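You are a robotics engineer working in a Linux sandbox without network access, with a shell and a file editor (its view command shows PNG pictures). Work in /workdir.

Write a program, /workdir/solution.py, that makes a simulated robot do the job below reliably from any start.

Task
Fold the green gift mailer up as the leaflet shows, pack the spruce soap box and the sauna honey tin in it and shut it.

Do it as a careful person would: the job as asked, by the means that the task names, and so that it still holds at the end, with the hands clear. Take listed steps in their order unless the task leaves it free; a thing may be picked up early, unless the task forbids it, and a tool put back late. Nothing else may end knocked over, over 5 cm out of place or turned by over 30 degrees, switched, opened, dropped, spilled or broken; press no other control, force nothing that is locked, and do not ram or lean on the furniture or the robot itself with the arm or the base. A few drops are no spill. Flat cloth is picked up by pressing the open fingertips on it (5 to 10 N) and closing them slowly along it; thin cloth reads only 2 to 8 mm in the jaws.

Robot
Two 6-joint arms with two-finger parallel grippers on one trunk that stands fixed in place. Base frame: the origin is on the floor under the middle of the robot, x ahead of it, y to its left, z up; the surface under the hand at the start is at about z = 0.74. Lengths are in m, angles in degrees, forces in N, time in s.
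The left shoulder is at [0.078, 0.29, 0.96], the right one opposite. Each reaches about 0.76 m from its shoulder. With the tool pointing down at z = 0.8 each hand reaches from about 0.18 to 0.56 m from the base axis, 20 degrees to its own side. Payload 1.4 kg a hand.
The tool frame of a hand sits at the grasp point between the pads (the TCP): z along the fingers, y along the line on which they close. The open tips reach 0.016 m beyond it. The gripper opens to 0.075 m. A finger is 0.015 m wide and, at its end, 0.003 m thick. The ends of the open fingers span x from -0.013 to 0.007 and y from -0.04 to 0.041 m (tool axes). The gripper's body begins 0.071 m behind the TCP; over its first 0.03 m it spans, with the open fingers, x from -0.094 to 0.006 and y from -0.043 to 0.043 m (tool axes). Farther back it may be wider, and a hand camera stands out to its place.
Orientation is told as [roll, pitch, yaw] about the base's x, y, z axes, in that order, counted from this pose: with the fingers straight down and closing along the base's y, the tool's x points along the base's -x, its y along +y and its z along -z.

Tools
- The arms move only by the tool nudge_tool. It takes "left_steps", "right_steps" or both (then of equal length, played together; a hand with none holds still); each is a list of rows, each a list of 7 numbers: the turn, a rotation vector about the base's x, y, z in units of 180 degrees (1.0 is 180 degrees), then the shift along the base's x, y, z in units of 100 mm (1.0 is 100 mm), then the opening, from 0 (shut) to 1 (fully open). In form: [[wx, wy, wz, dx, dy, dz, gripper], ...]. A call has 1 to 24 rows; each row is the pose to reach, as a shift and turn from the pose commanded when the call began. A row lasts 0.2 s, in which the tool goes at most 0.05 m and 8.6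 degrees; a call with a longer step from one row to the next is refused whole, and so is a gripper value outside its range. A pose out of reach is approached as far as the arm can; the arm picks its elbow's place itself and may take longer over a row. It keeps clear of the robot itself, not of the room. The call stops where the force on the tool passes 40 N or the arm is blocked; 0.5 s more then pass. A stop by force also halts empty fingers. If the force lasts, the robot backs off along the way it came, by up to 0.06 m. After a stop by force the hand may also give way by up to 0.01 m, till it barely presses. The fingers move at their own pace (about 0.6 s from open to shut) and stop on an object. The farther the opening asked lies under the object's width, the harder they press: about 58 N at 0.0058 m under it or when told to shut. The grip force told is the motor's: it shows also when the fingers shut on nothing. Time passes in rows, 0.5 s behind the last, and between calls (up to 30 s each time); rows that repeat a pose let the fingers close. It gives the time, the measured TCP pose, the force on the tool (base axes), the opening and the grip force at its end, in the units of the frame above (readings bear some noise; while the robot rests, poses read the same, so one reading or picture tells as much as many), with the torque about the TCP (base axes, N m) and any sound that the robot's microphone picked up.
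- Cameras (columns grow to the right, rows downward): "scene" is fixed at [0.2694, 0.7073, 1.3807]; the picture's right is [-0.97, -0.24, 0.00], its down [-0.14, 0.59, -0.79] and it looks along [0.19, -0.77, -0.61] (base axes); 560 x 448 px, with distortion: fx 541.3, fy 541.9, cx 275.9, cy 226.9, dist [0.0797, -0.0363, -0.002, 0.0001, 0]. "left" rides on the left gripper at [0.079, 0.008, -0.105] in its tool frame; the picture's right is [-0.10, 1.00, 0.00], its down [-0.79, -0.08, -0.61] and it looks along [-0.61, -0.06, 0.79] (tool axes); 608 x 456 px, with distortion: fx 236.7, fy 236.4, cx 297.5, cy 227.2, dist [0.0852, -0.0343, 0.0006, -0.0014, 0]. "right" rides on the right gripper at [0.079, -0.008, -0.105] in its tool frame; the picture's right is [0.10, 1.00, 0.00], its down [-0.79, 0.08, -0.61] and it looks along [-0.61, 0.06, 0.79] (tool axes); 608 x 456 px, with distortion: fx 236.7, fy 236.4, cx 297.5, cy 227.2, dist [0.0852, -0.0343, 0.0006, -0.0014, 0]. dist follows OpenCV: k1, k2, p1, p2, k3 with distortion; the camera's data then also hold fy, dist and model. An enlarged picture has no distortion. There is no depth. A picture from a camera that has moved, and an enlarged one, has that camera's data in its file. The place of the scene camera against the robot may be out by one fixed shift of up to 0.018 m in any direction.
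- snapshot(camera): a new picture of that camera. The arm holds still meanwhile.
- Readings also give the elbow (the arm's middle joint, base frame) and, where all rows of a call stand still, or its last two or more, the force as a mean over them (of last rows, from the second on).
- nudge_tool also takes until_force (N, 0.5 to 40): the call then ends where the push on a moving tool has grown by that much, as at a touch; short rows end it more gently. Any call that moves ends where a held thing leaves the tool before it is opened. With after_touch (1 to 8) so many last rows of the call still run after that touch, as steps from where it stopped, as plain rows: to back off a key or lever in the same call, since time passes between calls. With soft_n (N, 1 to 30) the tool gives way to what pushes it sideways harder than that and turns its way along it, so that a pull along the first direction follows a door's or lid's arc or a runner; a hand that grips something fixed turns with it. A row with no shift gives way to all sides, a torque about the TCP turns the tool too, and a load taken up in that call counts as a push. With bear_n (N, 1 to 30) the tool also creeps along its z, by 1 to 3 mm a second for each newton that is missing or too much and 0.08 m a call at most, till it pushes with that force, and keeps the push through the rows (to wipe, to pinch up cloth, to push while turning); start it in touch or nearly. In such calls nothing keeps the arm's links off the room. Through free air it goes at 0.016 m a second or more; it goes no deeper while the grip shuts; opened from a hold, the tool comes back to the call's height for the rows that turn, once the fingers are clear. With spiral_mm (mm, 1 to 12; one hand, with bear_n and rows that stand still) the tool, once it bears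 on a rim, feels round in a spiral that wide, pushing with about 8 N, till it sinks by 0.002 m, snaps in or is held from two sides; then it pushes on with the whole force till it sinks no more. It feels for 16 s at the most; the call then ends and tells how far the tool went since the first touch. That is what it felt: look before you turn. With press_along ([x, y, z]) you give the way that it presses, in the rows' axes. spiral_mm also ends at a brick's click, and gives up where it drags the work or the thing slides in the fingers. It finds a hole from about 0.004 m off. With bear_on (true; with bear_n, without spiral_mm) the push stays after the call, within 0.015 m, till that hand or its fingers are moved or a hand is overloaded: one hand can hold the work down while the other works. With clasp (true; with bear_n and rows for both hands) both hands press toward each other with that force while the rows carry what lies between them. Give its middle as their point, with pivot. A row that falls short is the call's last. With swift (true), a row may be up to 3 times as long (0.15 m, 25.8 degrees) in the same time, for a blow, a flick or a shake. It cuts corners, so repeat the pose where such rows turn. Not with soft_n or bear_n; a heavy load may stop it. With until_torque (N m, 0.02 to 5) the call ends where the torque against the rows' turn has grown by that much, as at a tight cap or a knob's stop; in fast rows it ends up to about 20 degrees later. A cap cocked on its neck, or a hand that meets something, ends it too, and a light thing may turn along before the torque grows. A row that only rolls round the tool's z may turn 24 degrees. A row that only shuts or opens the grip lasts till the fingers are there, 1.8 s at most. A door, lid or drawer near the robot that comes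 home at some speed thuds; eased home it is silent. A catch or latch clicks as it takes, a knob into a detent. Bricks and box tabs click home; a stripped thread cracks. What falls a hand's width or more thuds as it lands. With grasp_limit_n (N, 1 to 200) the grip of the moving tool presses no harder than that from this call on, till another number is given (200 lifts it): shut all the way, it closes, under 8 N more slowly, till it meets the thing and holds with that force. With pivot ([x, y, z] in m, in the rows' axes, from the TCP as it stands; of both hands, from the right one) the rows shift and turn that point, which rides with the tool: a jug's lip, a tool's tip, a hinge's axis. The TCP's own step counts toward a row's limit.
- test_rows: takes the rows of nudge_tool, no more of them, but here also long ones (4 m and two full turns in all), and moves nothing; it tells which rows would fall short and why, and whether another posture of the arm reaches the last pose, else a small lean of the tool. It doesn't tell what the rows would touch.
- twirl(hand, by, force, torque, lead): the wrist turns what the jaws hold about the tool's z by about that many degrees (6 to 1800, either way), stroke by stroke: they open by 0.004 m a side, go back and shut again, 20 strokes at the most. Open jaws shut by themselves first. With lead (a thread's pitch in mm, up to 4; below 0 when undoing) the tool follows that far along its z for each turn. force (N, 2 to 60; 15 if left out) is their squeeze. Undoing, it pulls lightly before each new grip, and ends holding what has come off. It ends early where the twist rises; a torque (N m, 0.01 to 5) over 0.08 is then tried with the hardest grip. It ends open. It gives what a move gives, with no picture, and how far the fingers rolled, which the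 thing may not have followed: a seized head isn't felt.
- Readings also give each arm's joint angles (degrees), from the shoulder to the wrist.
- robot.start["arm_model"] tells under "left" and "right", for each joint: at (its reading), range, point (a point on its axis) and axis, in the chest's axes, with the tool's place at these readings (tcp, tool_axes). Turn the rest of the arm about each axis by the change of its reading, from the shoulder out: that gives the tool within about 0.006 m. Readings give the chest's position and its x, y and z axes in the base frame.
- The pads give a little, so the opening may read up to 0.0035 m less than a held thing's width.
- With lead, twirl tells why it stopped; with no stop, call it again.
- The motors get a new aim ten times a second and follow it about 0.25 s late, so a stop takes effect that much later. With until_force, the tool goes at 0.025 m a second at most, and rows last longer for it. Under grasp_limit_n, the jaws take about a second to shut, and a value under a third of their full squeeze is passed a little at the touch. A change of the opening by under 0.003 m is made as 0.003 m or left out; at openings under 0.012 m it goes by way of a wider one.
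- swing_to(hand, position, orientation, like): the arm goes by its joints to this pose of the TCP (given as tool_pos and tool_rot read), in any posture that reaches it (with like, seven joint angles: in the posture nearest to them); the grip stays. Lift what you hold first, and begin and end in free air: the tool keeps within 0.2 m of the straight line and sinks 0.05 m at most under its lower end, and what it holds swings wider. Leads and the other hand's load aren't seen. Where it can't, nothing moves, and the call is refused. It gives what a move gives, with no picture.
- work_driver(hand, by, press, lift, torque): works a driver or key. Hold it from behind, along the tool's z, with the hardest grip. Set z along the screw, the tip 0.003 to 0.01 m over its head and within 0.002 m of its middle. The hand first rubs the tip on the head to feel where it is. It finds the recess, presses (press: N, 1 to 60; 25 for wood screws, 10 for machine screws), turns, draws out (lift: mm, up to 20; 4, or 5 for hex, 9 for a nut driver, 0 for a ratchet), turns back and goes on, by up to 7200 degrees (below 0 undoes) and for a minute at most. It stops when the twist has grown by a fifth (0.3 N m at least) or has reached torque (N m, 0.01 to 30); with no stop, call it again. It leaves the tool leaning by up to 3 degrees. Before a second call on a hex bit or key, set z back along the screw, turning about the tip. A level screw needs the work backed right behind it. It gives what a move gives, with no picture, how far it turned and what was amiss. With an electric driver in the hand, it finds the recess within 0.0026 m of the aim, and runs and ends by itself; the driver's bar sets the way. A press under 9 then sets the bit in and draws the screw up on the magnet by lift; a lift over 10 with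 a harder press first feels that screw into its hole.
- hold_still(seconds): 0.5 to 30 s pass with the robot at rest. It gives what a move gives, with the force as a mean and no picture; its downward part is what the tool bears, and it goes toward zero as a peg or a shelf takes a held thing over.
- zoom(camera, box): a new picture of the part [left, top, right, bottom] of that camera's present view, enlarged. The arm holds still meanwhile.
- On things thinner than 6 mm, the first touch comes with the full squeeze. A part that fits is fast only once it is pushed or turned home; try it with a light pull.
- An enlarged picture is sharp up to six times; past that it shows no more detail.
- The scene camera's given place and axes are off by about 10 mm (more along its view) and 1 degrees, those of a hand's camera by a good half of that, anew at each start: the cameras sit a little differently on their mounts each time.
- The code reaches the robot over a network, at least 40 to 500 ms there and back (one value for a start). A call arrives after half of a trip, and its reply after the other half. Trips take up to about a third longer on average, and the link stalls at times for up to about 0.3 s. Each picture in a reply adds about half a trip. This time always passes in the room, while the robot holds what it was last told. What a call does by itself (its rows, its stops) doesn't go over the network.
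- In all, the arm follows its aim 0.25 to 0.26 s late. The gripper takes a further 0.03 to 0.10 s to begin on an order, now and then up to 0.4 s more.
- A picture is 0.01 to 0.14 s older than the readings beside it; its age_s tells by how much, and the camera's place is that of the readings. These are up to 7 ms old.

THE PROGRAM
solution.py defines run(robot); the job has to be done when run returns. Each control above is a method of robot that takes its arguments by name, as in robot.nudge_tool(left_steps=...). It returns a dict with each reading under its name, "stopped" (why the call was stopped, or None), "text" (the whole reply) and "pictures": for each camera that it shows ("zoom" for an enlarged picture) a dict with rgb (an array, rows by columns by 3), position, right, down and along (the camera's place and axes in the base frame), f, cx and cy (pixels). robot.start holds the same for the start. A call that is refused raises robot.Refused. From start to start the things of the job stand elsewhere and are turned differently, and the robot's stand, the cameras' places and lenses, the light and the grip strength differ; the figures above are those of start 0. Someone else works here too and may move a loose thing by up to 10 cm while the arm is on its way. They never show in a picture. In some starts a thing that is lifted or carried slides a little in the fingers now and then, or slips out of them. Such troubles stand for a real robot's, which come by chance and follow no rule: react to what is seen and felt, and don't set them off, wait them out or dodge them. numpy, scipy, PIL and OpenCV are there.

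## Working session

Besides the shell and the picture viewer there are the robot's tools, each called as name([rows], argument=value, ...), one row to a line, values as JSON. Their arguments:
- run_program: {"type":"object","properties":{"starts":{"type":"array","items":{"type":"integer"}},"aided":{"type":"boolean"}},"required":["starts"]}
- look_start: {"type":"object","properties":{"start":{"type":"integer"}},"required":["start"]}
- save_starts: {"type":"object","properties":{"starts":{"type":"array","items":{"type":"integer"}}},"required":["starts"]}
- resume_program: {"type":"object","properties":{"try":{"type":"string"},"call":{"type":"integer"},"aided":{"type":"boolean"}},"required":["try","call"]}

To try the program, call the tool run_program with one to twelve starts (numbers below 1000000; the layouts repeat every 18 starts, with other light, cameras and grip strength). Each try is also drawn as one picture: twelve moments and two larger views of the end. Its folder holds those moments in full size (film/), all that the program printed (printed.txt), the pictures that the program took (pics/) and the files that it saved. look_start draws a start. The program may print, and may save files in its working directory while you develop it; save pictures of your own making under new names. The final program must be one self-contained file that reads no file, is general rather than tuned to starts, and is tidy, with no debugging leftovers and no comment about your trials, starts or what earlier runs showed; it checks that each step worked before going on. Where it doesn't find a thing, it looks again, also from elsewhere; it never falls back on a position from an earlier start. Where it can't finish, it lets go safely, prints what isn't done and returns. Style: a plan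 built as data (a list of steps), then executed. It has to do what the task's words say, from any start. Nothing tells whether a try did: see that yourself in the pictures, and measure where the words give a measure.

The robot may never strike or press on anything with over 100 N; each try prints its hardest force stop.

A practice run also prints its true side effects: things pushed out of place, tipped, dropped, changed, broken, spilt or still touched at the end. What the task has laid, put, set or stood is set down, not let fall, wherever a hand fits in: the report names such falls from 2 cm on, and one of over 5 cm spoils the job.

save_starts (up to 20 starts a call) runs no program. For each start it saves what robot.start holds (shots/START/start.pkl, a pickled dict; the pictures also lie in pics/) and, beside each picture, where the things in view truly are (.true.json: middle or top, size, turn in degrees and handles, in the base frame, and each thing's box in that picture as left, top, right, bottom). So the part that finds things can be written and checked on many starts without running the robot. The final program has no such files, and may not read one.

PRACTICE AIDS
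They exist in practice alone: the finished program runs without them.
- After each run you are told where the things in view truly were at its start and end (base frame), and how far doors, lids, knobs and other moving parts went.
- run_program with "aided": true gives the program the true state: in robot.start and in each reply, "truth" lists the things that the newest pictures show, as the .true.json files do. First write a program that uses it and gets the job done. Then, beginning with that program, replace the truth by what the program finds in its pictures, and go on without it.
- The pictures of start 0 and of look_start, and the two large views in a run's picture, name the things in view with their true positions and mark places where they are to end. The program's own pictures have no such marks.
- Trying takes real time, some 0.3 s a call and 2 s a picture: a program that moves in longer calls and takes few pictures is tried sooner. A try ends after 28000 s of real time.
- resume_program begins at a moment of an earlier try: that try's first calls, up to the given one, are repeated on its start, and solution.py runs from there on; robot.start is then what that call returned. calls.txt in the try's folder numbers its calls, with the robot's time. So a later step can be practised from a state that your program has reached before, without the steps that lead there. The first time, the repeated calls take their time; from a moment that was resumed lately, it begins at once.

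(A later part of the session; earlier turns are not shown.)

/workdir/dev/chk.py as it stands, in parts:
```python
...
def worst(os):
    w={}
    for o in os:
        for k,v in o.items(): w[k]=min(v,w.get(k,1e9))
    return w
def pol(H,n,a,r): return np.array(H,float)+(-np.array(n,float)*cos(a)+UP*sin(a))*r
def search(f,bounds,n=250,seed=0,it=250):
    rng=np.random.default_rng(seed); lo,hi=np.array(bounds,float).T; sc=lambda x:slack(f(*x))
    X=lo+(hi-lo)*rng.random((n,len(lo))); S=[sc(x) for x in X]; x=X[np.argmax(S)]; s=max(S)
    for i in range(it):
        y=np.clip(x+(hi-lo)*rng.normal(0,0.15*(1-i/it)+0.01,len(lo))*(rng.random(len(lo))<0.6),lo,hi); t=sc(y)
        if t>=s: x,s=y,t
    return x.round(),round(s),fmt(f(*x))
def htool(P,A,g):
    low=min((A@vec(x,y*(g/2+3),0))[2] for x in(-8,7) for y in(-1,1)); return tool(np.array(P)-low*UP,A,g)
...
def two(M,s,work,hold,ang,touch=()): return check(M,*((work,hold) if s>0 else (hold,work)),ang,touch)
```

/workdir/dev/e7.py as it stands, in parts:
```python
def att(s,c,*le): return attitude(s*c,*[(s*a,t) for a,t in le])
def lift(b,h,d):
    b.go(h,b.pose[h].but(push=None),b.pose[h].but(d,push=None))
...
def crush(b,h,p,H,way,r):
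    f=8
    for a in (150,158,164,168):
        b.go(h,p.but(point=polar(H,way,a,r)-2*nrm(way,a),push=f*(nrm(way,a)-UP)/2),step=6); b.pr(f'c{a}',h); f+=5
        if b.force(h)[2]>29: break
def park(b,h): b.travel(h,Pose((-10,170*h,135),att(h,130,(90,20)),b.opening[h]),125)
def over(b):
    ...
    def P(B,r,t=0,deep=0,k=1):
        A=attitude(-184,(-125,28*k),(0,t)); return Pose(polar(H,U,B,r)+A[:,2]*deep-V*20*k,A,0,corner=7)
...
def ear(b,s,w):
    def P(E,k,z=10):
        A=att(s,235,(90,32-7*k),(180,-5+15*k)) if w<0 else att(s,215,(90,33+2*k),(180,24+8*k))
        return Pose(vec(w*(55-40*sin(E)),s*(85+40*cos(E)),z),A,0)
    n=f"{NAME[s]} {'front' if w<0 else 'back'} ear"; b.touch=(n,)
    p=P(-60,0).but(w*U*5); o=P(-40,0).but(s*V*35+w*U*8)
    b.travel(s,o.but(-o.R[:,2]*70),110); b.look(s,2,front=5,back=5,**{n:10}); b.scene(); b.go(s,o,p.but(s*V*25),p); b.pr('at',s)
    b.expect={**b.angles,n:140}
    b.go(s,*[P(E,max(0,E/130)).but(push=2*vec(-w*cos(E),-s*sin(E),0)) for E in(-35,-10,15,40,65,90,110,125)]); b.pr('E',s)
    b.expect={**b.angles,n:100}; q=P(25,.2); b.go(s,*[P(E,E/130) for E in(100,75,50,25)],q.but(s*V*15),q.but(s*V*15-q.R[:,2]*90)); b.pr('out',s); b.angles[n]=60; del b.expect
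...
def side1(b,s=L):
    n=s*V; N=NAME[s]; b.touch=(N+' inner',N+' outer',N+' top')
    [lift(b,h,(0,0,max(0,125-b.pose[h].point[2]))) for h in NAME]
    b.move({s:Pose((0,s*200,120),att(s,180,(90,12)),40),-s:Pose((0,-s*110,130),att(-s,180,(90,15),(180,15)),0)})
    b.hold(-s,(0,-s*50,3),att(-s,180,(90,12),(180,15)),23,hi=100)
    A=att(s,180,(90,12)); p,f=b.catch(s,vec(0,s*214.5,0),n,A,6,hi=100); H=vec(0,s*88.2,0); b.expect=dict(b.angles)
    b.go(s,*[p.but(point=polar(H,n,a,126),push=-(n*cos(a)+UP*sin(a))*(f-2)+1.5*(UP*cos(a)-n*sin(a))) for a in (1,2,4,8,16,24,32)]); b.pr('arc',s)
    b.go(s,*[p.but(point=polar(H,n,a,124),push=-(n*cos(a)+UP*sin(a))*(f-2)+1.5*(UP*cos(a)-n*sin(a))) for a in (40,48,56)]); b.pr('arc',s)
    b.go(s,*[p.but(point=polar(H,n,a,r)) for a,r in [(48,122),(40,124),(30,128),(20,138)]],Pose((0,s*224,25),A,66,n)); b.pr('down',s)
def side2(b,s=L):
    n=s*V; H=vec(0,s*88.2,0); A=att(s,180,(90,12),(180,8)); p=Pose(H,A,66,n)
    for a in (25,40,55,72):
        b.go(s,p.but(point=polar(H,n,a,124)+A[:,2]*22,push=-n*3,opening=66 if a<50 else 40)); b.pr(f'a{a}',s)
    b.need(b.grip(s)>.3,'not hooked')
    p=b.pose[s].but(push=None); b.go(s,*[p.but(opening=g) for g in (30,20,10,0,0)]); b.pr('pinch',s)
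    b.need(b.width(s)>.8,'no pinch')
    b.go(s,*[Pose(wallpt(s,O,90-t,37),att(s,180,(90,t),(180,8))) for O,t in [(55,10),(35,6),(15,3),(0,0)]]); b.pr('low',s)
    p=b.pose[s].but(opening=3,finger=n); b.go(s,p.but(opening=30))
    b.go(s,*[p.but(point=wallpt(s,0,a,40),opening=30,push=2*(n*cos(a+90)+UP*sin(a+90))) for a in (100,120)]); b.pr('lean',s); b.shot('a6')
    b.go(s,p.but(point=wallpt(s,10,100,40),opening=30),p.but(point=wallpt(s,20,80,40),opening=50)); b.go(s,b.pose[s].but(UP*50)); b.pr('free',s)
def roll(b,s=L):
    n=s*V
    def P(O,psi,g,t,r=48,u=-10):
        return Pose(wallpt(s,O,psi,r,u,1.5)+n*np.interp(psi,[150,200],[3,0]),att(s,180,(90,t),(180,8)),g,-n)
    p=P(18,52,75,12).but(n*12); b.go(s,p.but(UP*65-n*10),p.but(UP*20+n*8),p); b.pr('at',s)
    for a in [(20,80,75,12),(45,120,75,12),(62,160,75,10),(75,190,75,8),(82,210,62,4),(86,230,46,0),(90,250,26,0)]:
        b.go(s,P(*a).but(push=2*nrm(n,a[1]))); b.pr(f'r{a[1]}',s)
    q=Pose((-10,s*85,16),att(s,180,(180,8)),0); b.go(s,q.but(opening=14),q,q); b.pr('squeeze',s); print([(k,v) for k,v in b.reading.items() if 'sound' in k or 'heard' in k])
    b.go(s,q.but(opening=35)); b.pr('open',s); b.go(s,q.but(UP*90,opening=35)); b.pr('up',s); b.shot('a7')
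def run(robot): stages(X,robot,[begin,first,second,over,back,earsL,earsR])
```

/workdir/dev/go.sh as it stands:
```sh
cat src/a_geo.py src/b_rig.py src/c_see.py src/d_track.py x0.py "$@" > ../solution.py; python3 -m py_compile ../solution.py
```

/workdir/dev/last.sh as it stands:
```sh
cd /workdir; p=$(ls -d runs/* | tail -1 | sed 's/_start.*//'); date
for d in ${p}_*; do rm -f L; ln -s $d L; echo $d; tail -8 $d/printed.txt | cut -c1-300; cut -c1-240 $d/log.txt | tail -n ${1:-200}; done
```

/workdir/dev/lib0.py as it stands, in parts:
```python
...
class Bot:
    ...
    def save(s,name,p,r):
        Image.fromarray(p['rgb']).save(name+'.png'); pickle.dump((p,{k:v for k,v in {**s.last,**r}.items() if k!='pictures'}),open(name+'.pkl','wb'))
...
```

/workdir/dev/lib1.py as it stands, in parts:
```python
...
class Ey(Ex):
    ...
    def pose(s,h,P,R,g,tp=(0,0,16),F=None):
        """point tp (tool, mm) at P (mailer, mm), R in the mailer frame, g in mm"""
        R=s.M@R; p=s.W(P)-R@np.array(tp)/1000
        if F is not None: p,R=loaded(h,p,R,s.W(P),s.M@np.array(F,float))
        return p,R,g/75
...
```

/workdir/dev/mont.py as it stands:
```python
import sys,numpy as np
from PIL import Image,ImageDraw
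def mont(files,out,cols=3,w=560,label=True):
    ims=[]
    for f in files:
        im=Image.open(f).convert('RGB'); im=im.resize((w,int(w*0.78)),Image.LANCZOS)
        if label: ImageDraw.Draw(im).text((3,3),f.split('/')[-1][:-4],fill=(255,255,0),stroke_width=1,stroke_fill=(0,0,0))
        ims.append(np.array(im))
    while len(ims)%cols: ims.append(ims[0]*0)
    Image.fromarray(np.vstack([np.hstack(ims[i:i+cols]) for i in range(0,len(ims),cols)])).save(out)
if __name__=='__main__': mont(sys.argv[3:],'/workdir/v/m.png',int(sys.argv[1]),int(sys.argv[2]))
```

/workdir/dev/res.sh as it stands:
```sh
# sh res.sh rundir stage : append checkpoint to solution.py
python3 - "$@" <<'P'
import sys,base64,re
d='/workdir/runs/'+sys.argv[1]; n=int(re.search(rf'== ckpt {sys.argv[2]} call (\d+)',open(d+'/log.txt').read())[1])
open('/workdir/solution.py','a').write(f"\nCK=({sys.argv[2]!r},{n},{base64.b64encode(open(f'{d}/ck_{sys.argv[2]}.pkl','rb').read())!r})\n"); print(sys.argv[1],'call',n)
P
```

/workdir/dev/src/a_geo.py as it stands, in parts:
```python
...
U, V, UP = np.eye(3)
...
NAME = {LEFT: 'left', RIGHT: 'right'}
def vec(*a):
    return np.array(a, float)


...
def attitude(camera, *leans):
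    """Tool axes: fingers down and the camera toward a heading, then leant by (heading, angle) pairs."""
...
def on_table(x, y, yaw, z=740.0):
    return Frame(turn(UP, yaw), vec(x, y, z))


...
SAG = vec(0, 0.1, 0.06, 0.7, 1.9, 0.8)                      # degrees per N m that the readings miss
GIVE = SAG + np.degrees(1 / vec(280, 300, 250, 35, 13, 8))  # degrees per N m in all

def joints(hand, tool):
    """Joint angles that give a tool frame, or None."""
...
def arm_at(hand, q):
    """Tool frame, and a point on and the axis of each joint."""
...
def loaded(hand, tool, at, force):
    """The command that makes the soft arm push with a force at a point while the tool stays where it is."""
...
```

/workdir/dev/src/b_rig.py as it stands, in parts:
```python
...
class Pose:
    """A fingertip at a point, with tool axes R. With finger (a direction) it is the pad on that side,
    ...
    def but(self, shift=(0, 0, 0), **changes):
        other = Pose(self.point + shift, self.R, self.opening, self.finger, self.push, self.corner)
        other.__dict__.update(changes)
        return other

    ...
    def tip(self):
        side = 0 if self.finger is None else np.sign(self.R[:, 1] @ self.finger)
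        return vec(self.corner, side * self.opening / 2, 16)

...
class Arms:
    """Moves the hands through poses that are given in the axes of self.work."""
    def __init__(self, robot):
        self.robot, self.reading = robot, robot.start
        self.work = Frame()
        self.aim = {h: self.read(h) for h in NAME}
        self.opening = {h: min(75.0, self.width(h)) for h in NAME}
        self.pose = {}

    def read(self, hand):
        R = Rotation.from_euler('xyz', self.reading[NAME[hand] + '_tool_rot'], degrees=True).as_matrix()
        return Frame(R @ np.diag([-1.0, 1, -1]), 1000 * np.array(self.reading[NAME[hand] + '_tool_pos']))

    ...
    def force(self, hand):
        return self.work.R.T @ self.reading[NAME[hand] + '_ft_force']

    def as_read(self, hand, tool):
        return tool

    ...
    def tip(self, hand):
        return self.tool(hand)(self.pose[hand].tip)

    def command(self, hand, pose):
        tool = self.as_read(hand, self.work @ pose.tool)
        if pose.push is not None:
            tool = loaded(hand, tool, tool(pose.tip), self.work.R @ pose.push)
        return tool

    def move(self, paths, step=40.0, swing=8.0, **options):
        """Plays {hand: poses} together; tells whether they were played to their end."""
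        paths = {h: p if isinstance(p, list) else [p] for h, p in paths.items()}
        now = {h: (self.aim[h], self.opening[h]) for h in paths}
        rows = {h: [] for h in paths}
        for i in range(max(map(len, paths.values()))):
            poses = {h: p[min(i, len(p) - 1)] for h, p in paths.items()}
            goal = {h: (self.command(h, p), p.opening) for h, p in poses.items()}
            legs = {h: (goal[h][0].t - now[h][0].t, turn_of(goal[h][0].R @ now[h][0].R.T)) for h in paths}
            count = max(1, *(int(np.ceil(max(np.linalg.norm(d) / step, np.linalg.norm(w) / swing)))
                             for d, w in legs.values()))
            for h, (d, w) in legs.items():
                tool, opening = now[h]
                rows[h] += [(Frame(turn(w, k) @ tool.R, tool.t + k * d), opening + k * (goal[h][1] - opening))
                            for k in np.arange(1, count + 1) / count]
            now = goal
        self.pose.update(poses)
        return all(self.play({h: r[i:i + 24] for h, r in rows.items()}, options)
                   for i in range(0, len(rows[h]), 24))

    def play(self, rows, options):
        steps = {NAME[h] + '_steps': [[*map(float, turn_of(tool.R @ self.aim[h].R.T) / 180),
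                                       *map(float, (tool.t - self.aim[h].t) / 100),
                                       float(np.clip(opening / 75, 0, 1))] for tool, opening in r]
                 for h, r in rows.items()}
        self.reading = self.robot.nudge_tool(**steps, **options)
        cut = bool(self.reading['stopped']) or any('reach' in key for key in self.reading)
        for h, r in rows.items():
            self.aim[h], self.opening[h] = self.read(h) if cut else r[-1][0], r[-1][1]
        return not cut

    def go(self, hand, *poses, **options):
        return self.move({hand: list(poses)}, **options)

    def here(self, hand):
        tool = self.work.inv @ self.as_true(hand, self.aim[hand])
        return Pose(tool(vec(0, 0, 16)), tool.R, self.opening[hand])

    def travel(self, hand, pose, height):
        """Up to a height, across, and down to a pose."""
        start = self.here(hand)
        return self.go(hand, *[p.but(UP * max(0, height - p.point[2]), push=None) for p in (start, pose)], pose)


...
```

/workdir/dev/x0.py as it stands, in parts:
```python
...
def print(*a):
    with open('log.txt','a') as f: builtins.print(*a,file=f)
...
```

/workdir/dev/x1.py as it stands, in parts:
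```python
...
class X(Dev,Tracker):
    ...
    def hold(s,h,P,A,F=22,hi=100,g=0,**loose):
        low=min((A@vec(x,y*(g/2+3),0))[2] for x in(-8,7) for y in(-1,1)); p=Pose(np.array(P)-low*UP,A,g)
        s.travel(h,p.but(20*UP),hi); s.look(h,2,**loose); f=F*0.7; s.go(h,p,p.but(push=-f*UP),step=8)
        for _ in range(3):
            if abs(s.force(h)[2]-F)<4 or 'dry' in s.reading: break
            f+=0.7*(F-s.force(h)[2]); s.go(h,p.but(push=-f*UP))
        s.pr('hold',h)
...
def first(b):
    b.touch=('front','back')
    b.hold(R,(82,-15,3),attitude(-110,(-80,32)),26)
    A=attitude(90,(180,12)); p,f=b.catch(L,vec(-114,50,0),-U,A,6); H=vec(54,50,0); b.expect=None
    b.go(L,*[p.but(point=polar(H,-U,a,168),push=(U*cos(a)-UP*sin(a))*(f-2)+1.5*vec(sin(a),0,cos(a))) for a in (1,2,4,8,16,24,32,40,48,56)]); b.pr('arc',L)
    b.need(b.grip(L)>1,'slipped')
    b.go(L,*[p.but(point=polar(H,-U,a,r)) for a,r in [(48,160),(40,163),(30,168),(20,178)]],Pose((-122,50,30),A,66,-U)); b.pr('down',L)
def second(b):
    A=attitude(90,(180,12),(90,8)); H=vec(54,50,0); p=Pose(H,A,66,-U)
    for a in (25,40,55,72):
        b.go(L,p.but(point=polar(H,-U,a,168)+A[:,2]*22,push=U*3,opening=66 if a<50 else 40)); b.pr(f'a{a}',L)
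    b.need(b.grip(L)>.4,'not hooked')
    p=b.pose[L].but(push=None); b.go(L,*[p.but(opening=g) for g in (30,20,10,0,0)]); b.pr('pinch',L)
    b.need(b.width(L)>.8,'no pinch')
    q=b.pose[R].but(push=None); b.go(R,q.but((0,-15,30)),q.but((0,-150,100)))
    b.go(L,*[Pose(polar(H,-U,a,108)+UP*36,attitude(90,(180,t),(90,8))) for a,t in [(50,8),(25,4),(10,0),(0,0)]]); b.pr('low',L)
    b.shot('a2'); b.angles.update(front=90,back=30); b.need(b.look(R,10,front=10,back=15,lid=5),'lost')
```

```bash
cd /workdir/dev; python3 - <<'E'
s=open('e7.py').read()
s=s.replace("A=att(s,235,(90,32-7*k),(180,-5+15*k)) if w<0","A=att(s,255-25*k,(90,25),(180,10*k)) if w<0")
s=s.replace("p=P(-60,0).but(w*U*5); o=P(-40,0).but(s*V*35+w*U*8)","p=P(-35,0).but(w*U*(27+5*w)); o=p")
s=s.replace("b.go(s,o,p.but(s*V*25),p)","b.go(s,p)")
open('e7.py','w').write(s)
E
sh go.sh x1.py e7.py; python3 dry.py 362 -136 -17; sh res.sh 027_start13 second
```

```text
first:702 guard=13
earsL:761>ear:756 cL:left back ear=6 cL:left front ear=4
earsL:761>ear:758 cL:left front ear=-1
earsL:761>ear:759 cL:left front ear=1
earsR:764>ear:756 pR=10 cR:right back ear=6 cR:right front ear=4
earsR:764>ear:758 cR:right front ear=-1
earsR:764>ear:759 cR:right front ear=1
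time 118
027_start13 call 25
```

resume_program(try="027_start13", call=25, aided=true)

```text
start 13: the program ran to its end; ended at 128 s after 64 calls; force stops 0; side effects: gift box is still touched; picture: runs/032_start13/film.png
truly, at the start (base frame, m): green gift mailer middle [0.351, -0.133, 0.741], turned -106.0 degrees; spruce soap box middle [0.27, 0.183, 0.753], turned -91.0 degrees; green gift mailer inside top [0.355, -0.134, 0.743], turned -106.0 degrees; sauna honey tin middle [0.363, 0.175, 0.753], turned -101.0 degrees; green gift mailer front wall middle [0.27, -0.11, 0.741], turned to 0.0 degrees (shut 90.0, open 0.0); green gift mailer left front ear middle [0.3, -0.006, 0.741], turned to -0.0 degrees (shut 90.0, open 0.0); green gift mailer left outer wall middle [0.383, -0.018, 0.741], turned to -0.0 degrees (shut 90.0, open 0.0); green gift mailer back wall middle [0.432, -0.156, 0.741], turned to -0.0 degrees (shut 90.0, open 0.0); green gift mailer right front ear middle [0.241, -0.215, 0.741], turned to -0.0 degrees (shut 90.0, open 0.0); green gift mailer right outer wall middle [0.318, -0.247, 0.741], turned to -0.0 degrees (shut 90.0, open 0.0); green gift mailer left wall top middle [0.392, 0.014, 0.741], turned to 0.0 degrees (shut 90.0, open 0.0); green gift mailer left back ear middle [0.46, -0.051, 0.741], turned to 0.0 degrees (shut 90.0, open 0.0); small order tray middle [0.315, 0.179, 0.745], turned -95.0 degrees; green gift mailer right wall top middle [0.309, -0.28, 0.741], turned to 0.0 degrees (shut 90.0, open 0.0); green gift mailer right back ear middle [0.401, -0.26, 0.741], turned to 0.0 degrees (shut 90.0, open 0.0); green gift mailer left inner wall middle [0.401, 0.046, 0.741], turned to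 0.0 degrees (shut 90.0, open 0.0)
truly, at the end (base frame, m): green gift mailer middle [0.369, -0.136, 0.741], turned -107.0 degrees; green gift mailer inside top [0.373, -0.137, 0.743], turned -107.0 degrees; sauna honey tin middle [0.363, 0.175, 0.753], turned -101.0 degrees; green gift mailer front wall middle [0.313, -0.119, 0.771], turned to 80.0 degrees (shut 90.0, open 0.0); green gift mailer left front ear middle [0.361, -0.037, 0.774], turned to 70.9 degrees (shut 90.0, open 0.0); green gift mailer back wall middle [0.448, -0.16, 0.754], turned to 23.5 degrees (shut 90.0, open 0.0); green gift mailer right inner wall middle [0.315, -0.314, 0.742], turned to 0.0 degrees (shut 90.0, open 0.0); green gift mailer left outer wall middle [0.404, -0.022, 0.742], turned to 0.1 degrees (shut 90.0, open 0.0); green gift mailer left back ear middle [0.466, -0.067, 0.773], turned to 65.9 degrees (shut 90.0, open 0.0); green gift mailer right wall top middle [0.325, -0.282, 0.742], turned to 0.3 degrees (shut 90.0, open 0.0); green gift mailer right outer wall middle [0.335, -0.25, 0.742], turned to 0.0 degrees (shut 90.0, open 0.0); green gift mailer right front ear middle [0.308, -0.212, 0.774], turned to 75.9 degrees (shut 90.0, open 0.0); green gift mailer right back ear middle [0.415, -0.264, 0.752], turned to -2.1 degrees (shut 90.0, open 0.0); green gift mailer left inner wall middle [0.423, 0.042, 0.742], turned to 0.4 degrees (shut 90.0, open 0.0); green gift mailer lid middle [0.521, -0.182, 0.787], turned to -0.3 degrees (shut 90.0, open 0.0); green gift mailer left lid wing middle [0.55, -0.087, 0.787], turned to 0.1 degrees (shut 90.0, open 0.0)
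truly, parts that move: green gift mailer front wall turns from 90 (shut) to 0 (open) degrees: 0 at the start, 0 to 161.9 on the way, 80 at the end; green gift mailer left front ear turns from 90 (shut) to 0 (open) degrees: -0 at the start, -78.9 to 141.2 on the way, 70.9 at the end; green gift mailer left outer wall turns from 90 (shut) to 0 (open) degrees: -0 at the start, -0.1 to 0.9 on the way, 0.1 at the end; green gift mailer back wall turns from 90 (shut) to 0 (open) degrees: -0 at the start, -0 to 148.9 on the way, 23.5 at the end; green gift mailer right front ear turns from 90 (shut) to 0 (open) degrees: -0 at the start, -78.9 to 149.7 on the way, 75.9 at the end; green gift mailer right outer wall turns from 90 (shut) to 0 (open) degrees: -0 at the start, -0 to 0.9 on the way, 0 at the end; green gift mailer left wall top turns from 90 (shut) to 0 (open) degrees: 0 at the start, -0.4 to 0.1 on the way, 0.1 at the end; green gift mailer left back ear turns from 90 (shut) to 0 (open) degrees: 0 at the start, -24.9 to 132.1 on the way, 65.9 at the end
```

```bash
cd /workdir/dev; sh last.sh
```

```text
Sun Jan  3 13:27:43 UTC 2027
runs/032_start13
   look8 r 0.70 d-1,3,1 | B=31 F=82 M1,-1,4 y0 t4
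hold r 19,-104,3 e-5,1,-1 F0,1,26 g60/0.0 | B=31 F=86
over l -15,57,33 e1,-3,-0 F-9,3,5 g31/1.4 | B=30 F=136 lfe=-2 rfe=-2 M3,1,0 y-1 t0
c150 l -12,58,28 e-2,-2,-1 F-7,2,13 g31/2.3 | B=30 F=142 lfe=-14 rfe=-14 M3,1,0 y-1 t0
c158 l -10,58,22 e-3,-2,-1 F-1,-3,24 g31/1.8 | B=30 F=149 lfe=-32 rfe=-32 M3,1,0 y-1 t0
c164 l -6,58,11 e-2,-2,-6 F-4,-1,27 g31/2.1 | B=30 F=162 lfe=-79 rfe=-79 M3,1,0 y-1 t0
c168 l -10,60,4 e-6,0,-10 F-1,-2,32 g31/1.8 | B=30 F=162 lfe=-79 rfe=-79 M3,1,0 y-1 t0
off l -49,54,91 e14,-6,-5 F0,-1,-2 g50/0.1 | B=30 F=90 lfe=-40 rfe=-40 M3,1,0 y-1 t0
== ckpt over call 37 t=45.8
   look9 l 0.96 d-5,-2,2 F=94 B=29 | F=90 lfe=-40 rfe=-40 M3,1,1 y-1 t0
hold l -10,177,1 e0,-2,-6 F2,1,26 g60/0.0 | F=90 lfe=-40 rfe=-40
   look10 r 0.95 d-3,5,-0 B=29 L=1 | B=30 F=90 lfe=-40
hook r 229,-42,123 e3,-1,-1 F7,2,1 g0/42.3 | B=36 F=90 lfe=-40 M-2,0,1 y0 t0
138 r 7,-29,43 e-10,1,8 F-3,-2,9 g0/43.5 | B=138 F=90 lbe=-4 lfe=-40 rbe=-4 M-2,0,1 y0 t0
c150 r 5,-30,35 e-5,0,6 F5,-1,24 g0/43.3 | B=145 F=90 lbe=-14 lfe=-40 rbe=-14 M-2,0,0 y0 t0
c158 r 1,-31,28 e-6,-1,5 F5,-1,32 g0/43.5 | B=148 F=90 lbe=-24 lfe=-40 rbe=-24 M-2,0,0 y0 t0
ret r 151,-46,231 e5,4,2 F-5,-2,-1 g0/43.3 | B=79 F=88 lbe=-11 lfe=-40 M-2,0,1 y-1 t0
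== ckpt back call 54 t=72.3
   look11 r 0.88 d2,-8,-0 F=92 B=78 L=3 | B=79 F=88 rbe=-11 rfe=-40 M-2,-1,1 y-1 t0
hold r -3,-34,4 e-3,-4,-2 F-2,-1,26 g50/0.0 | B=79 F=88 rbe=-11 rfe=-40
   look12 l 0.91 d1,4,-0 F=92 B=77 lfe=-35 | B=79 F=88 lfe=-40 rbe=-11 rfe=-40
at l -99,115,12 e1,-3,2 F-3,3,6 g0/45.9 | B=79 F=87 lfe=-41 rbe=-11 rfe=-40
E l -20,54,8 e3,-8,-2 F5,-1,-2 g0/46.5 | B=79 F=87 lbe=-11 lfe=141 rbe=-11 rfe=-40
out l -27,172,87 e14,-3,-4 F1,-1,-2 g0/45.7 | B=79 F=87 lfe=71 rbe=-11 rfe=-40
   look13 l 0.87 d1,-1,2 F=92 B=78 lbe=-10 | B=79 F=87 lbe=-11 rbe=-11 rfe=-40
at l 116,114,9 e6,-4,-1 F-6,1,0 g0/46.0 | B=79 F=87 lbe=-11 rbe=-11 rfe=-40
E l 28,59,9 e5,-3,-1 F-5,3,2 g0/45.9 | B=64 F=87 lbe=132 lfe=71 rbe=-11 rfe=-40
out l 21,184,74 e16,-2,-3 F3,-0,-1 g0/46.4 | B=63 F=87 lbe=66 lfe=71 rbe=-11 rfe=-40
== ckpt earsL call 70 t=97.3
hold l 4,29,-1 e4,-1,-6 F1,0,26 g50/0.0 | B=63 F=87 lbe=66 lfe=71 rfe=-40
   look15 r 0.74 d3,1,-1 F=93 B=69 rfe=-35 | B=63 F=87 lbe=66 lfe=71 rfe=-40
at r -111,-121,9 e-11,-3,-1 F-0,-0,1 g0/45.6 | B=63 F=87 lbe=66 lfe=71 rfe=-40
E r -28,-58,13 e-6,4,3 F1,-0,-0 g0/46.0 | B=63 F=84 lbe=66 lfe=71 rbe=-11 rfe=150
out r -38,-176,88 e3,-2,-3 F0,1,-2 g0/46.2 | B=63 F=84 lbe=66 lfe=71 rfe=76
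   look16 r 0.75 d-1,1,1 F=93 B=61 rbe=-11 | B=63 F=84 lbe=66 lfe=71 rbe=-11 rfe=76
at r 107,-120,9 e-3,-2,-1 F-2,-0,2 g0/45.8 | B=8 F=84 lbe=66 lfe=71 rfe=76
E r 22,-58,14 e-0,4,4 F-1,-1,3 g0/46.2 | B=24 F=80 lbe=66 lfe=71 rbe=-2 rfe=87
out r 14,-189,75 e8,-3,-3 F-0,1,-1 g0/46.2 | B=24 F=80 lbe=66 lfe=71 rbe=-2 rfe=76
== ckpt earsR call 89 t=128.2
```

```bash
cd /workdir/L; ls pics | tail -8; ls film; python3 - <<'E'
import pickle
from PIL import Image
h,p,r,t,st=pickle.load(open('look16.pkl','rb')); Image.fromarray(p['rgb']).save('/workdir/v/l16.png')
E
python3 /workdir/dev/mont.py 2 620 /workdir/v/l16.png a5.png
```

```text
099_scene.json
099_scene.png
105_right.json
105_right.png
106_scene.json
106_scene.png
110_zoom.json
110_zoom.png
00_29s.png
01_35s.png
02_47s.png
03_55s.png
04_66s.png
05_78s.png
06_83s.png
07_89s.png
08_97s.png
09_113s.png
10_122s.png
11_128s.png
```

View /workdir/v/m.png

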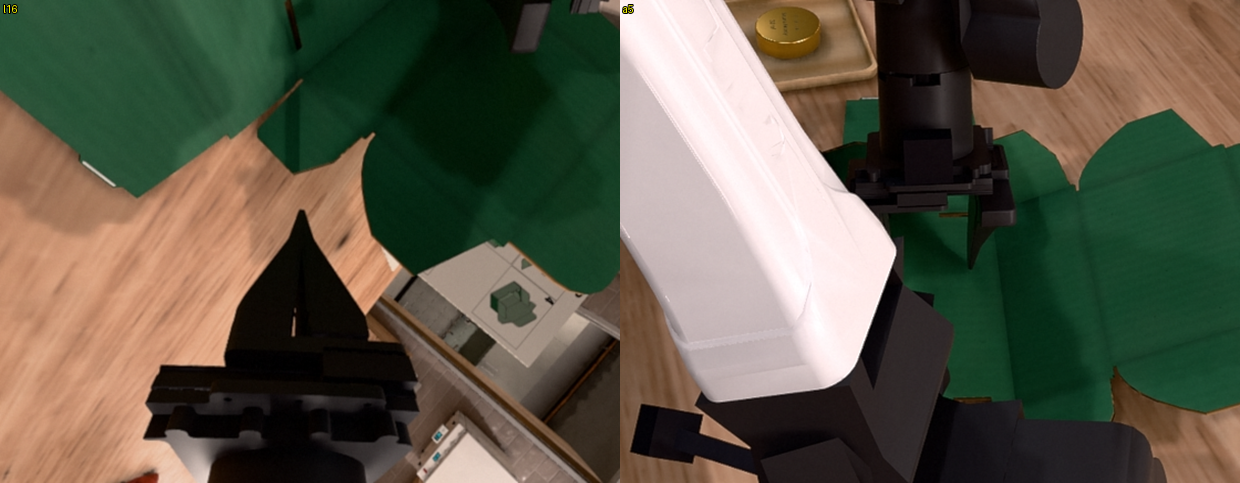

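```bash
cd /workdir/dev; cat > e9.py <<'E'
def run(robot):
    b=Arms(robot); b.work=on_table(355,-135,-16); rng=np.random.default_rng(1); D=[]
    cur={h:np.array([0,170,110,150,15,10.]) for h in NAME}
    lo=np.array([-50,120,60,110,10,5.]); hi=np.array([50,220,130,210,35,25.])
    for i in range(46):
        sc=[1,.25,.08,.5][i%4]; P={}
        for h in NAME:
            c=cur[h]=np.clip(cur[h]+(hi-lo)*rng.uniform(-.7,.7,6)*sc,lo,hi); P[h]=Pose((c[0],c[1]*h,c[2]),attitude(c[3]*h,(90*h,c[4]),(180,c[5])),40)
        ok=b.move(P,step=40 if i%3 else 8)
        D.append((ok,[(joints(h,b.aim[h]),joints(h,b.read(h)),b.reading[NAME[h]+'_ft_force'],b.reading[NAME[h]+'_joint angles']) for h in NAME]))
        if i%8==7:
            b.reading=robot.hold_still(seconds=1.5); D.append((2,[(joints(h,b.aim[h]),joints(h,b.read(h)),b.reading[NAME[h]+'_ft_force'],b.reading[NAME[h]+'_joint angles']) for h in NAME]))
    pickle.dump(D,open('fr.pkl','wb'))
E
sh go.sh e9.py
```

```text
(no output)
```

run_program(starts=[13,2], aided=true)

```text
start 13: the program ran to its end; ended at 76 s after 52 calls; force stops 0; side effects: none; picture: runs/033_start13/film.png
truly, at the start (base frame, m): green gift mailer middle [0.351, -0.133, 0.741], turned -106.0 degrees; spruce soap box middle [0.27, 0.183, 0.753], turned -91.0 degrees; green gift mailer inside top [0.355, -0.134, 0.743], turned -106.0 degrees; sauna honey tin middle [0.363, 0.175, 0.753], turned -101.0 degrees; green gift mailer front wall middle [0.27, -0.11, 0.741], turned to 0.0 degrees (shut 90.0, open 0.0); green gift mailer left front ear middle [0.3, -0.006, 0.741], turned to -0.0 degrees (shut 90.0, open 0.0); green gift mailer left outer wall middle [0.383, -0.018, 0.741], turned to -0.0 degrees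 (shut 90.0, open 0.0); green gift mailer back wall middle [0.432, -0.156, 0.741], turned to -0.0 degrees (shut 90.0, open 0.0); green gift mailer right front ear middle [0.241, -0.215, 0.741], turned to -0.0 degrees (shut 90.0, open 0.0); green gift mailer right outer wall middle [0.318, -0.247, 0.741], turned to -0.0 degrees (shut 90.0, open 0.0); green gift mailer left wall top middle [0.392, 0.014, 0.741], turned to 0.0 degrees (shut 90.0, open 0.0); green gift mailer left back ear middle [0.46, -0.051, 0.741], turned to 0.0 degrees (shut 90.0, open 0.0); small order tray middle [0.315, 0.179, 0.745], turned -95.0 degrees; green gift mailer right wall top middle [0.309, -0.28, 0.741], turned to 0.0 degrees (shut 90.0, open 0.0); green gift mailer right back ear middle [0.401, -0.26, 0.741], turned to 0.0 degrees (shut 90.0, open 0.0); green gift mailer left inner wall middle [0.401, 0.046, 0.741], turned to 0.0 degrees (shut 90.0, open 0.0)
truly, at the end (base frame, m): green gift mailer middle [0.351, -0.133, 0.741], turned -106.0 degrees; spruce soap box middle [0.27, 0.183, 0.753], turned -91.0 degrees; green gift mailer inside top [0.355, -0.134, 0.743], turned -106.0 degrees; sauna honey tin middle [0.363, 0.175, 0.753], turned -101.0 degrees; green gift mailer left inner wall middle [0.401, 0.046, 0.741], turned to 0.0 degrees (shut 90.0, open 0.0); green gift mailer right inner wall middle [0.3, -0.312, 0.741], turned to 0.0 degrees (shut 90.0, open 0.0); green gift mailer left wall top middle [0.392, 0.014, 0.741], turned to 0.0 degrees (shut 90.0, open 0.0); green gift mailer right wall top middle [0.309, -0.28, 0.741], turned to 0.0 degrees (shut 90.0, open 0.0); green gift mailer right outer wall middle [0.318, -0.247, 0.741], turned to -0.0 degrees (shut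 90.0, open 0.0); green gift mailer right front ear middle [0.241, -0.215, 0.741], turned to -0.0 degrees (shut 90.0, open 0.0); green gift mailer left outer wall middle [0.383, -0.018, 0.741], turned to -0.0 degrees (shut 90.0, open 0.0); green gift mailer left back ear middle [0.46, -0.051, 0.741], turned to 0.0 degrees (shut 90.0, open 0.0); green gift mailer right back ear middle [0.401, -0.26, 0.741], turned to 0.0 degrees (shut 90.0, open 0.0); green gift mailer left front ear middle [0.3, -0.006, 0.741], turned to -0.0 degrees (shut 90.0, open 0.0); green gift mailer left lid wing middle [0.539, -0.083, 0.741], turned to 0.0 degrees (shut 90.0, open 0.0); small order tray middle [0.315, 0.179, 0.745], turned -95.0 degrees
truly, parts that move: green gift mailer front wall turns from 90 (shut) to 0 (open) degrees: 0 at the start, 0 to 0 on the way, 0 at the end; green gift mailer left front ear turns from 90 (shut) to 0 (open) degrees: -0 at the start, -0 to -0 on the way, -0 at the end; green gift mailer left outer wall turns from 90 (shut) to 0 (open) degrees: -0 at the start, -0 to -0 on the way, -0 at the end; green gift mailer back wall turns from 90 (shut) to 0 (open) degrees: -0 at the start, -0 to -0 on the way, -0 at the end; green gift mailer right front ear turns from 90 (shut) to 0 (open) degrees: -0 at the start, -0 to -0 on the way, -0 at the end; green gift mailer right outer wall turns from 90 (shut) to 0 (open) degrees: -0 at the start, -0 to -0 on the way, -0 at the end; green gift mailer left wall top turns from 90 (shut) to 0 (open) degrees: 0 at the start, 0 to 0 on the way, 0 at the end; green gift mailer left back ear turns from 90 (shut) to 0 (open) degrees: 0 at the start, 0 to 0 on the way, 0 at the end

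start 2: the program ran to its end; ended at 105 s after 53 calls; force stops 0; side effects: none; picture: runs/033_start2/film.png
truly, at the start (base frame, m): green gift mailer middle [0.302, -0.144, 0.741], turned -89.0 degrees; spruce soap box middle [0.436, 0.164, 0.753], turned 46.0 degrees; green gift mailer inside top [0.306, -0.144, 0.743], turned -89.0 degrees; sauna honey tin middle [0.374, 0.233, 0.753], turned 36.0 degrees; green gift mailer back wall middle [0.387, -0.142, 0.741], turned to -0.0 degrees (shut 90.0, open 0.0); green gift mailer right back ear middle [0.388, -0.251, 0.741], turned to 0.0 degrees (shut 90.0, open 0.0); green gift mailer right outer wall middle [0.305, -0.263, 0.741], turned to -0.0 degrees (shut 90.0, open 0.0); green gift mailer lid middle [0.469, -0.14, 0.741], turned to -0.0 degrees (shut 90.0, open 0.0); green gift mailer right wall top middle [0.306, -0.297, 0.741], turned to 0.0 degrees (shut 90.0, open 0.0); green gift mailer right lid wing middle [0.472, -0.239, 0.741], turned to 0.0 degrees (shut 90.0, open 0.0); green gift mailer front wall middle [0.218, -0.146, 0.741], turned to -0.0 degrees (shut 90.0, open 0.0); green gift mailer left back ear middle [0.382, -0.033, 0.741], turned to 0.0 degrees (shut 90.0, open 0.0); water jug middle [0.485, 0.72, 0.912], turned -70.0 degrees; green gift mailer left outer wall middle [0.299, -0.025, 0.741], turned to -0.0 degrees (shut 90.0, open 0.0); green gift mailer right front ear middle [0.222, -0.255, 0.741], turned to -0.0 degrees (shut 90.0, open 0.0); green gift mailer right inner wall middle [0.307, -0.33, 0.741], turned to 0.0 degrees (shut 90.0, open 0.0)
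truly, at the end (base frame, m): green gift mailer middle [0.302, -0.144, 0.741], turned -89.0 degrees; spruce soap box middle [0.436, 0.164, 0.753], turned 46.0 degrees; green gift mailer inside top [0.306, -0.144, 0.743], turned -89.0 degrees; sauna honey tin middle [0.374, 0.233, 0.753], turned 36.0 degrees; green gift mailer right wall top middle [0.306, -0.297, 0.741], turned to 0.0 degrees (shut 90.0, open 0.0); green gift mailer right front ear middle [0.222, -0.255, 0.741], turned to -0.0 degrees (shut 90.0, open 0.0); green gift mailer right inner wall middle [0.307, -0.33, 0.741], turned to 0.0 degrees (shut 90.0, open 0.0); green gift mailer right outer wall middle [0.305, -0.263, 0.741], turned to -0.0 degrees (shut 90.0, open 0.0); green gift mailer left lid wing middle [0.467, -0.04, 0.741], turned to 0.0 degrees (shut 90.0, open 0.0); green gift mailer left back ear middle [0.382, -0.033, 0.741], turned to 0.0 degrees (shut 90.0, open 0.0); green gift mailer right back ear middle [0.388, -0.251, 0.741], turned to 0.0 degrees (shut 90.0, open 0.0); small order tray middle [0.406, 0.197, 0.745], turned 42.0 degrees; green gift mailer left inner wall middle [0.297, 0.042, 0.741], turned to 0.0 degrees (shut 90.0, open 0.0); green gift mailer left wall top middle [0.298, 0.009, 0.741], turned to 0.0 degrees (shut 90.0, open 0.0); green gift mailer front wall middle [0.218, -0.146, 0.741], turned to -0.0 degrees (shut 90.0, open 0.0); green gift mailer left outer wall middle [0.299, -0.025, 0.741], turned to -0.0 degrees (shut 90.0, open 0.0)
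truly, parts that move: green gift mailer back wall turns from 90 (shut) to 0 (open) degrees: -0 at the start, -0 to -0 on the way, -0 at the end; green gift mailer right back ear turns from 90 (shut) to 0 (open) degrees: 0 at the start, 0 to 0 on the way, 0 at the end; green gift mailer right outer wall turns from 90 (shut) to 0 (open) degrees: -0 at the start, -0 to -0 on the way, -0 at the end; green gift mailer lid turns from 90 (shut) to 0 (open) degrees: -0 at the start, -0 to -0 on the way, -0 at the end; green gift mailer right wall top turns from 90 (shut) to 0 (open) degrees: 0 at the start, 0 to 0 on the way, 0 at the end; green gift mailer right lid wing turns from 90 (shut) to 0 (open) degrees: 0 at the start, 0 to 0 on the way, 0 at the end; green gift mailer front wall turns from 90 (shut) to 0 (open) degrees: -0 at the start, -0 to -0 on the way, -0 at the end; green gift mailer left back ear turns from 90 (shut) to 0 (open) degrees: 0 at the start, 0 to 0 on the way, 0 at the end
```

```bash
cd /workdir/dev; cat > f1.py <<'E'
import pickle,glob,numpy as np
np.set_printoptions(precision=2,suppress=True,linewidth=200)
for f in sorted(glob.glob('/workdir/runs/033_*/fr.pkl')):
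    D=pickle.load(open(f,'rb')); print(f,[d[0] for d in D].count(False))
    for h in (0,1):
        c=np.array([d[1][h][0] for d in D]); r=np.array([d[1][h][1] for d in D]); e=r-c; dc=np.diff(c,axis=0); still=np.array([d[0]==2 for d in D])[1:]
        for j in range(6):
            up=dc[:,j]>3; dn=dc[:,j]<-3
            print(h,j,'up %.2f±%.2f dn %.2f±%.2f'%(e[1:][up,j].mean(),e[1:][up,j].std(),e[1:][dn,j].mean(),e[1:][dn,j].std()),'creep',np.abs(np.diff(r,axis=0)[still,j]).max().round(2),end=' | ' if j%2==0 else '\n')
E
python3 f1.py
```

```text
/workdir/runs/033_start13/fr.pkl 2
0 0 up -0.02±0.10 dn 0.03±0.10 creep 0.11 | 0 1 up -0.25±0.24 dn 0.35±0.14 creep 0.06
0 2 up -0.33±0.16 dn 0.15±0.26 creep 0.16 | 0 3 up -0.71±0.26 dn 1.12±0.40 creep 0.6
0 4 up -0.57±0.22 dn 0.85±0.37 creep 0.52 | 0 5 up -1.07±0.39 dn 1.12±0.29 creep 0.68
1 0 up -0.01±0.13 dn 0.16±0.15 creep 0.08 | 1 1 up -0.18±0.13 dn 0.24±0.16 creep 0.1
1 2 up -0.25±0.16 dn 0.16±0.18 creep 0.08 | 1 3 up -0.62±0.41 dn 0.84±0.18 creep 0.59
1 4 up -0.78±0.08 dn 1.21±0.26 creep 0.44 | 1 5 up -0.93±0.44 dn 1.28±0.34 creep 0.98
/workdir/runs/033_start2/fr.pkl 2
0 0 up -0.05±0.13 dn 0.07±0.04 creep 0.05 | 0 1 up -0.34±0.15 dn 0.27±0.13 creep 0.22
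0 2 up -0.02±0.31 dn 0.23±0.26 creep 0.45 | 0 3 up -0.72±0.35 dn 1.01±0.19 creep 1.17
0 4 up -0.47±0.21 dn 0.81±0.38 creep 0.48 | 0 5 up -1.08±0.37 dn 1.14±0.35 creep 1.32
1 0 up -0.12±0.20 dn 0.12±0.18 creep 0.45 | 1 1 up -0.23±0.15 dn 0.22±0.34 creep 0.1
1 2 up -0.40±0.28 dn -0.05±0.15 creep 0.25 | 1 3 up -0.63±0.38 dn 1.00±0.27 creep 0.53
1 4 up -0.71±0.12 dn 0.77±0.36 creep 0.82 | 1 5 up -1.04±0.43 dn 1.07±0.38 creep 1.25
```

```bash
cd /workdir/dev; cat > f1.py <<'E'
import pickle,glob,numpy as np
np.set_printoptions(precision=2,suppress=True,linewidth=200)
f=sorted(glob.glob('/workdir/runs/033_*/fr.pkl'))[0]
D=pickle.load(open(f,'rb')); print([i for i,d in enumerate(D) if d[0]==False])
for i,d in enumerate(D):
    if d[0]==2: print(i,*[D[k][1][h][1]-D[k][1][h][0] for h in (0,1) for k in (i-1,i)])
E
python3 f1.py; grep -n "swing_to" *.py | head -3
```

```text
[49, 50]
8 [-0.1  -0.1  -0.08 -0.8  -0.75  0.98] [-0.18 -0.13 -0.06 -0.2  -0.66  0.39] [ 0.2   0.28 -0.19  0.56 -0.68  1.57] [ 0.22  0.24 -0.18  0.58 -0.28  0.64]
17 [-0.   -0.64  0.66 -1.08 -0.79 -0.66] [ 0.06 -0.61  0.65 -0.85 -0.27 -0.26] [ 0.38  0.42 -0.32  0.24  1.22 -0.76] [ 0.3   0.38 -0.32  0.32  0.83 -0.46]
26 [ 0.19 -0.01 -0.3  -0.39  0.51  1.17] [ 0.08 -0.06 -0.21 -0.22  0.49  0.56] [ 0.2  -0.18 -0.23  0.87  0.68  0.65] [ 0.17 -0.08 -0.31  0.73  0.54  0.42]
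35 [ 0.06  0.16 -0.05  1.06 -0.74  0.7 ] [ 0.05  0.13 -0.04  0.52 -0.49  0.62] [ 0.31 -0.04 -0.11  0.82  1.14 -0.85] [ 0.27  0.03 -0.06  0.22  0.7  -0.39]
44 [0.03 0.22 0.24 0.15 0.74 1.21] [0.   0.28 0.08 0.12 0.53 0.53] [ 0.17  0.07 -0.16 -0.41 -0.6   1.55] [ 0.22  0.1  -0.19 -0.11 -0.47  0.58]
```

```bash
cd /workdir/dev; python3 - <<'E'
s=open('src/a_geo.py').read()
s=s.replace("GIVE = SAG","DRAG = vec(0.05, 0.22, 0.17, 0.7, 0.62, 0.85)               # degrees by which friction holds a joint back\nGIVE = SAG")
open('src/a_geo.py','w').write(s)
s=open('src/b_rig.py').read()
s=s.replace("""        self.pose = {}
""","""        self.pose, self.adrift = {}, set()
        self.lead = {h: np.zeros(6) for h in NAME}
""")
s=s.replace("""    def command(self, hand, pose):
        tool = self.as_read(hand, self.work @ pose.tool)
        if pose.push is not None:
            tool = loaded(hand, tool, tool(pose.tip), self.work.R @ pose.push)
        return tool
""","""    def command(self, hand, pose, before):
        \"\"\"What to ask of the arm, coming from the command before, so that it gets to a pose.\"\"\"
        tool = self.as_read(hand, self.work @ pose.tool)
        if pose.push is not None:
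            tool = loaded(hand, tool, tool(pose.tip), self.work.R @ pose.push)
        q, q_before = joints(hand, tool), joints(hand, before)
        if q is None or q_before is None:
            return tool
        self.lead[hand] = np.clip(2 * self.lead[hand] + q - q_before, -DRAG, DRAG)
        return arm_at(hand, q + self.lead[hand])[0]
""")
s=s.replace("(self.command(h, p), p.opening)","(self.command(h, p, now[h][0]), p.opening)")
s=s.replace("""        return not cut
""","""        if cut:
            self.adrift.update(rows)
        return not cut
""")
s=s.replace("""        start = self.here(hand)
        return self.go(hand, *[p.but(UP * max(0, height - p.point[2]), push=None) for p in (start, pose)], pose)
""","""        way = [p.but(UP * max(0, height - p.point[2]), push=None) for p in (self.here(hand), pose)]
        if hand in self.adrift and self.go(hand, *way):
            self.aim[hand] = arm_at(hand, joints(hand, self.read(hand)) + self.lead[hand])[0]
            self.adrift.discard(hand)
            way = []
        return self.go(hand, *way, pose)
""")
open('src/b_rig.py','w').write(s)
s=open('x1.py').read()
s=s.replace("b.hold(R,(82,-15,3),attitude(-110,(-80,32)),26)","b.hold(R,(82,-25,3),attitude(-110,(-80,32)),25)").replace("(1,2,4,8,16,24,32,40,48,56)","(1,2,4,8,16,24,32,40,46,52)").replace(",50,",",56,")
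s=s.replace("p=b.pose[L].but(push=None); b.go(L,*[p.but(opening=g)","p=b.pose[L].but(push=None); b.go(L,*[p.but(opening=g)")
open('x1.py','w').write(s)
s=open('e7.py').read()
s=s.replace("""    for a in (150,158,164,168):""","""    for a in (150,156,160,163,166,169):""").replace("f+=5\n        if b.force(h)[2]>29: break","f+=4 if b.force(h)[2]>24 else 7\n        if b.force(h)[2]>33.5 or b.tip(h)[2]<17: break")
s=s.replace("p=P(-35,0).but(w*U*(27+5*w)); o=p","p=P(-35,0).but(w*U*(29+9*w)+s*V*(3+3*w)); o=p")
s=s.replace("earsL,earsR]","earsL,earsR,side1,side2,roll]").replace("p=P(18,52,75,12)","p=P(18,52,75,12)")
open('e7.py','w').write(s)
E
sh go.sh x1.py e7.py; python3 dry.py 351 -133 -16 4 | grep -v "ear:"
```

```text
back:759 jR=8
brace:762>hold:693 cL:lid=13 cL:front=12 cR:lid=13 cR:front=12
earsR:776>park:737 cR:front=12
earsR:776>lift:730 cR:front=12
side1:782>lift:730 cL:front=12
side1:783 cL:tuck=3
side1:784>hold:693 cR:lid=-1 cR:right wing=-1 cR:tuck=10
side1:785>catch:699 cR:right wing=-1
side1:785>catch:700 cR:right wing=-1
side1:785>catch:702 cR:right wing=-1
side1:786 cR:right wing=-1
side1:787 cR:right wing=-1
side1:788 cR:right wing=-1
side2:792 cL:tuck=2 cR:right wing=-1 cL:left wing=1
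side2:794 cL:tuck=11 cR:right wing=-1
side2:796 cL:left wing=-0 cR:right wing=-1
side2:797 cL:left wing=0 cR:right wing=-1
side2:798 cL:left wing=-0 cR:right wing=-1
side2:799 cL:tuck=9 cR:right wing=-1 cL:left wing=1
roll:804 cR:right wing=-1
roll:806 cL:lid=-0 cR:right wing=-1 guard=19 cL:left front ear=-1 cL:left wing=0
roll:807 cL:lid=-0 cR:right wing=-1
roll:808 cL:lid=-0 cR:right wing=-1 cL:tuck=12 cL:left front ear=-1
time 161
```

```bash
cd /workdir/dev; cat > s4.py <<'E'
exec(open('chk.py').read())
def wallpt(s,O,psi,r,u=0,off=0):
    n=-s*V; k=pol((u,s*88.2,1.5),n,O,61.1); k=pol(k,n,(O+psi)/2,6.7); return pol(pol(k,n,psi,r),n,psi-90,off)
M=on_table(362,-135,-17)
for s in (1,-1):
    N=NAME[s]; o=NAME[-s]
    def f(uh,vh,ch,ah,th,u,lu):
        H=htool((uh,-s*vh,3),att(-s,ch,(ah,th)),0); os=[]
        base={'front':82,'back':80,'lid':3,f'{o} front ear':70 if s>0 else 90,f'{o} back ear':70 if s>0 else 90}
        if s<0: base.update({o+' outer':90,o+' top':90,o+' inner':90})
        for O,psi,g,t in [(45,120,75,12),(62,160,75,10),(75,190,75,8),(86,230,46,0),(90,270,10,0)]:
            os.append(two(M,s,tool(wallpt(s,O,psi,48,u),att(s,180,(90,t),(180,lu)),g,-s*V),H,base))
        return worst(os)
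    print(N,search(f,[(-25,25),(30,65),(90,200),(60,200),(0,35),(-20,5),(5,30)],n=80,it=300))
E
python3 s4.py
```

```text
left (array([ -1.,  47.,  90.,  87.,  27., -19.,  21.]), 4, 'cL:tuck=34 cR:right back ear=14 guard=41 hh=22 cL:left wing=27 cL:front=15')
right (array([ -0.,  44., 158., 148.,  19.,  -2.,  30.]), -8, 'cL:lid=2 jR=21 pR=12 cR:tuck=34 guard=14 hh=20 cR:right wing=29 cR:lid=27 cR:front=21')
```

```bash
cd /workdir/dev; python3 - <<'E'
s=open('e7.py').read()
a=s.index("    [lift(b,h,(0,0,max(0,125"); c=s.index("    A=att(s,180,(90,12)); p,f=b.catch")
s=s[:a]+"""    park(b,-s); park(b,s)
    b.hold(-s,(0,-s*47,3),att(-s,90,(87,27)),23,hi=100,g=0)
"""+s[c:]
s=s.replace("A=att(s,180,(90,12),(180,8)); p=Pose(H,A,66,n)","A=att(s,180,(90,12),(180,20)); H=H-U*8; p=Pose(H,A,66,n)")
s=s.replace("Pose(wallpt(s,O,90-t,37),att(s,180,(90,t),(180,8)))","Pose(wallpt(s,O,90-t,37,-1),att(s,180,(90,t),(180,20)))")
s=s.replace("r=48,u=-10","r=48,u=-15").replace("att(s,180,(90,t),(180,8)),g,-n)","att(s,180,(90,t),(180,21)),g,-n)").replace("Pose((-10,s*85,16),att(s,180,(180,8)),0)","Pose((-15,s*85,16),att(s,180,(180,21)),0)")
open('e7.py','w').write(s)
E
sh go.sh x1.py e7.py; python3 dry.py 351 -133 -16 0 | grep -v "ear:"
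```

```text
side2:791 cL:left wing=3
side2:796 cL:left front ear=10
side2:797 cL:left front ear=5
side2:798 cL:left front ear=9
roll:805 cL:left front ear=-1
roll:806 cL:left front ear=-1
roll:807 cL:left front ear=-1
time 163
```

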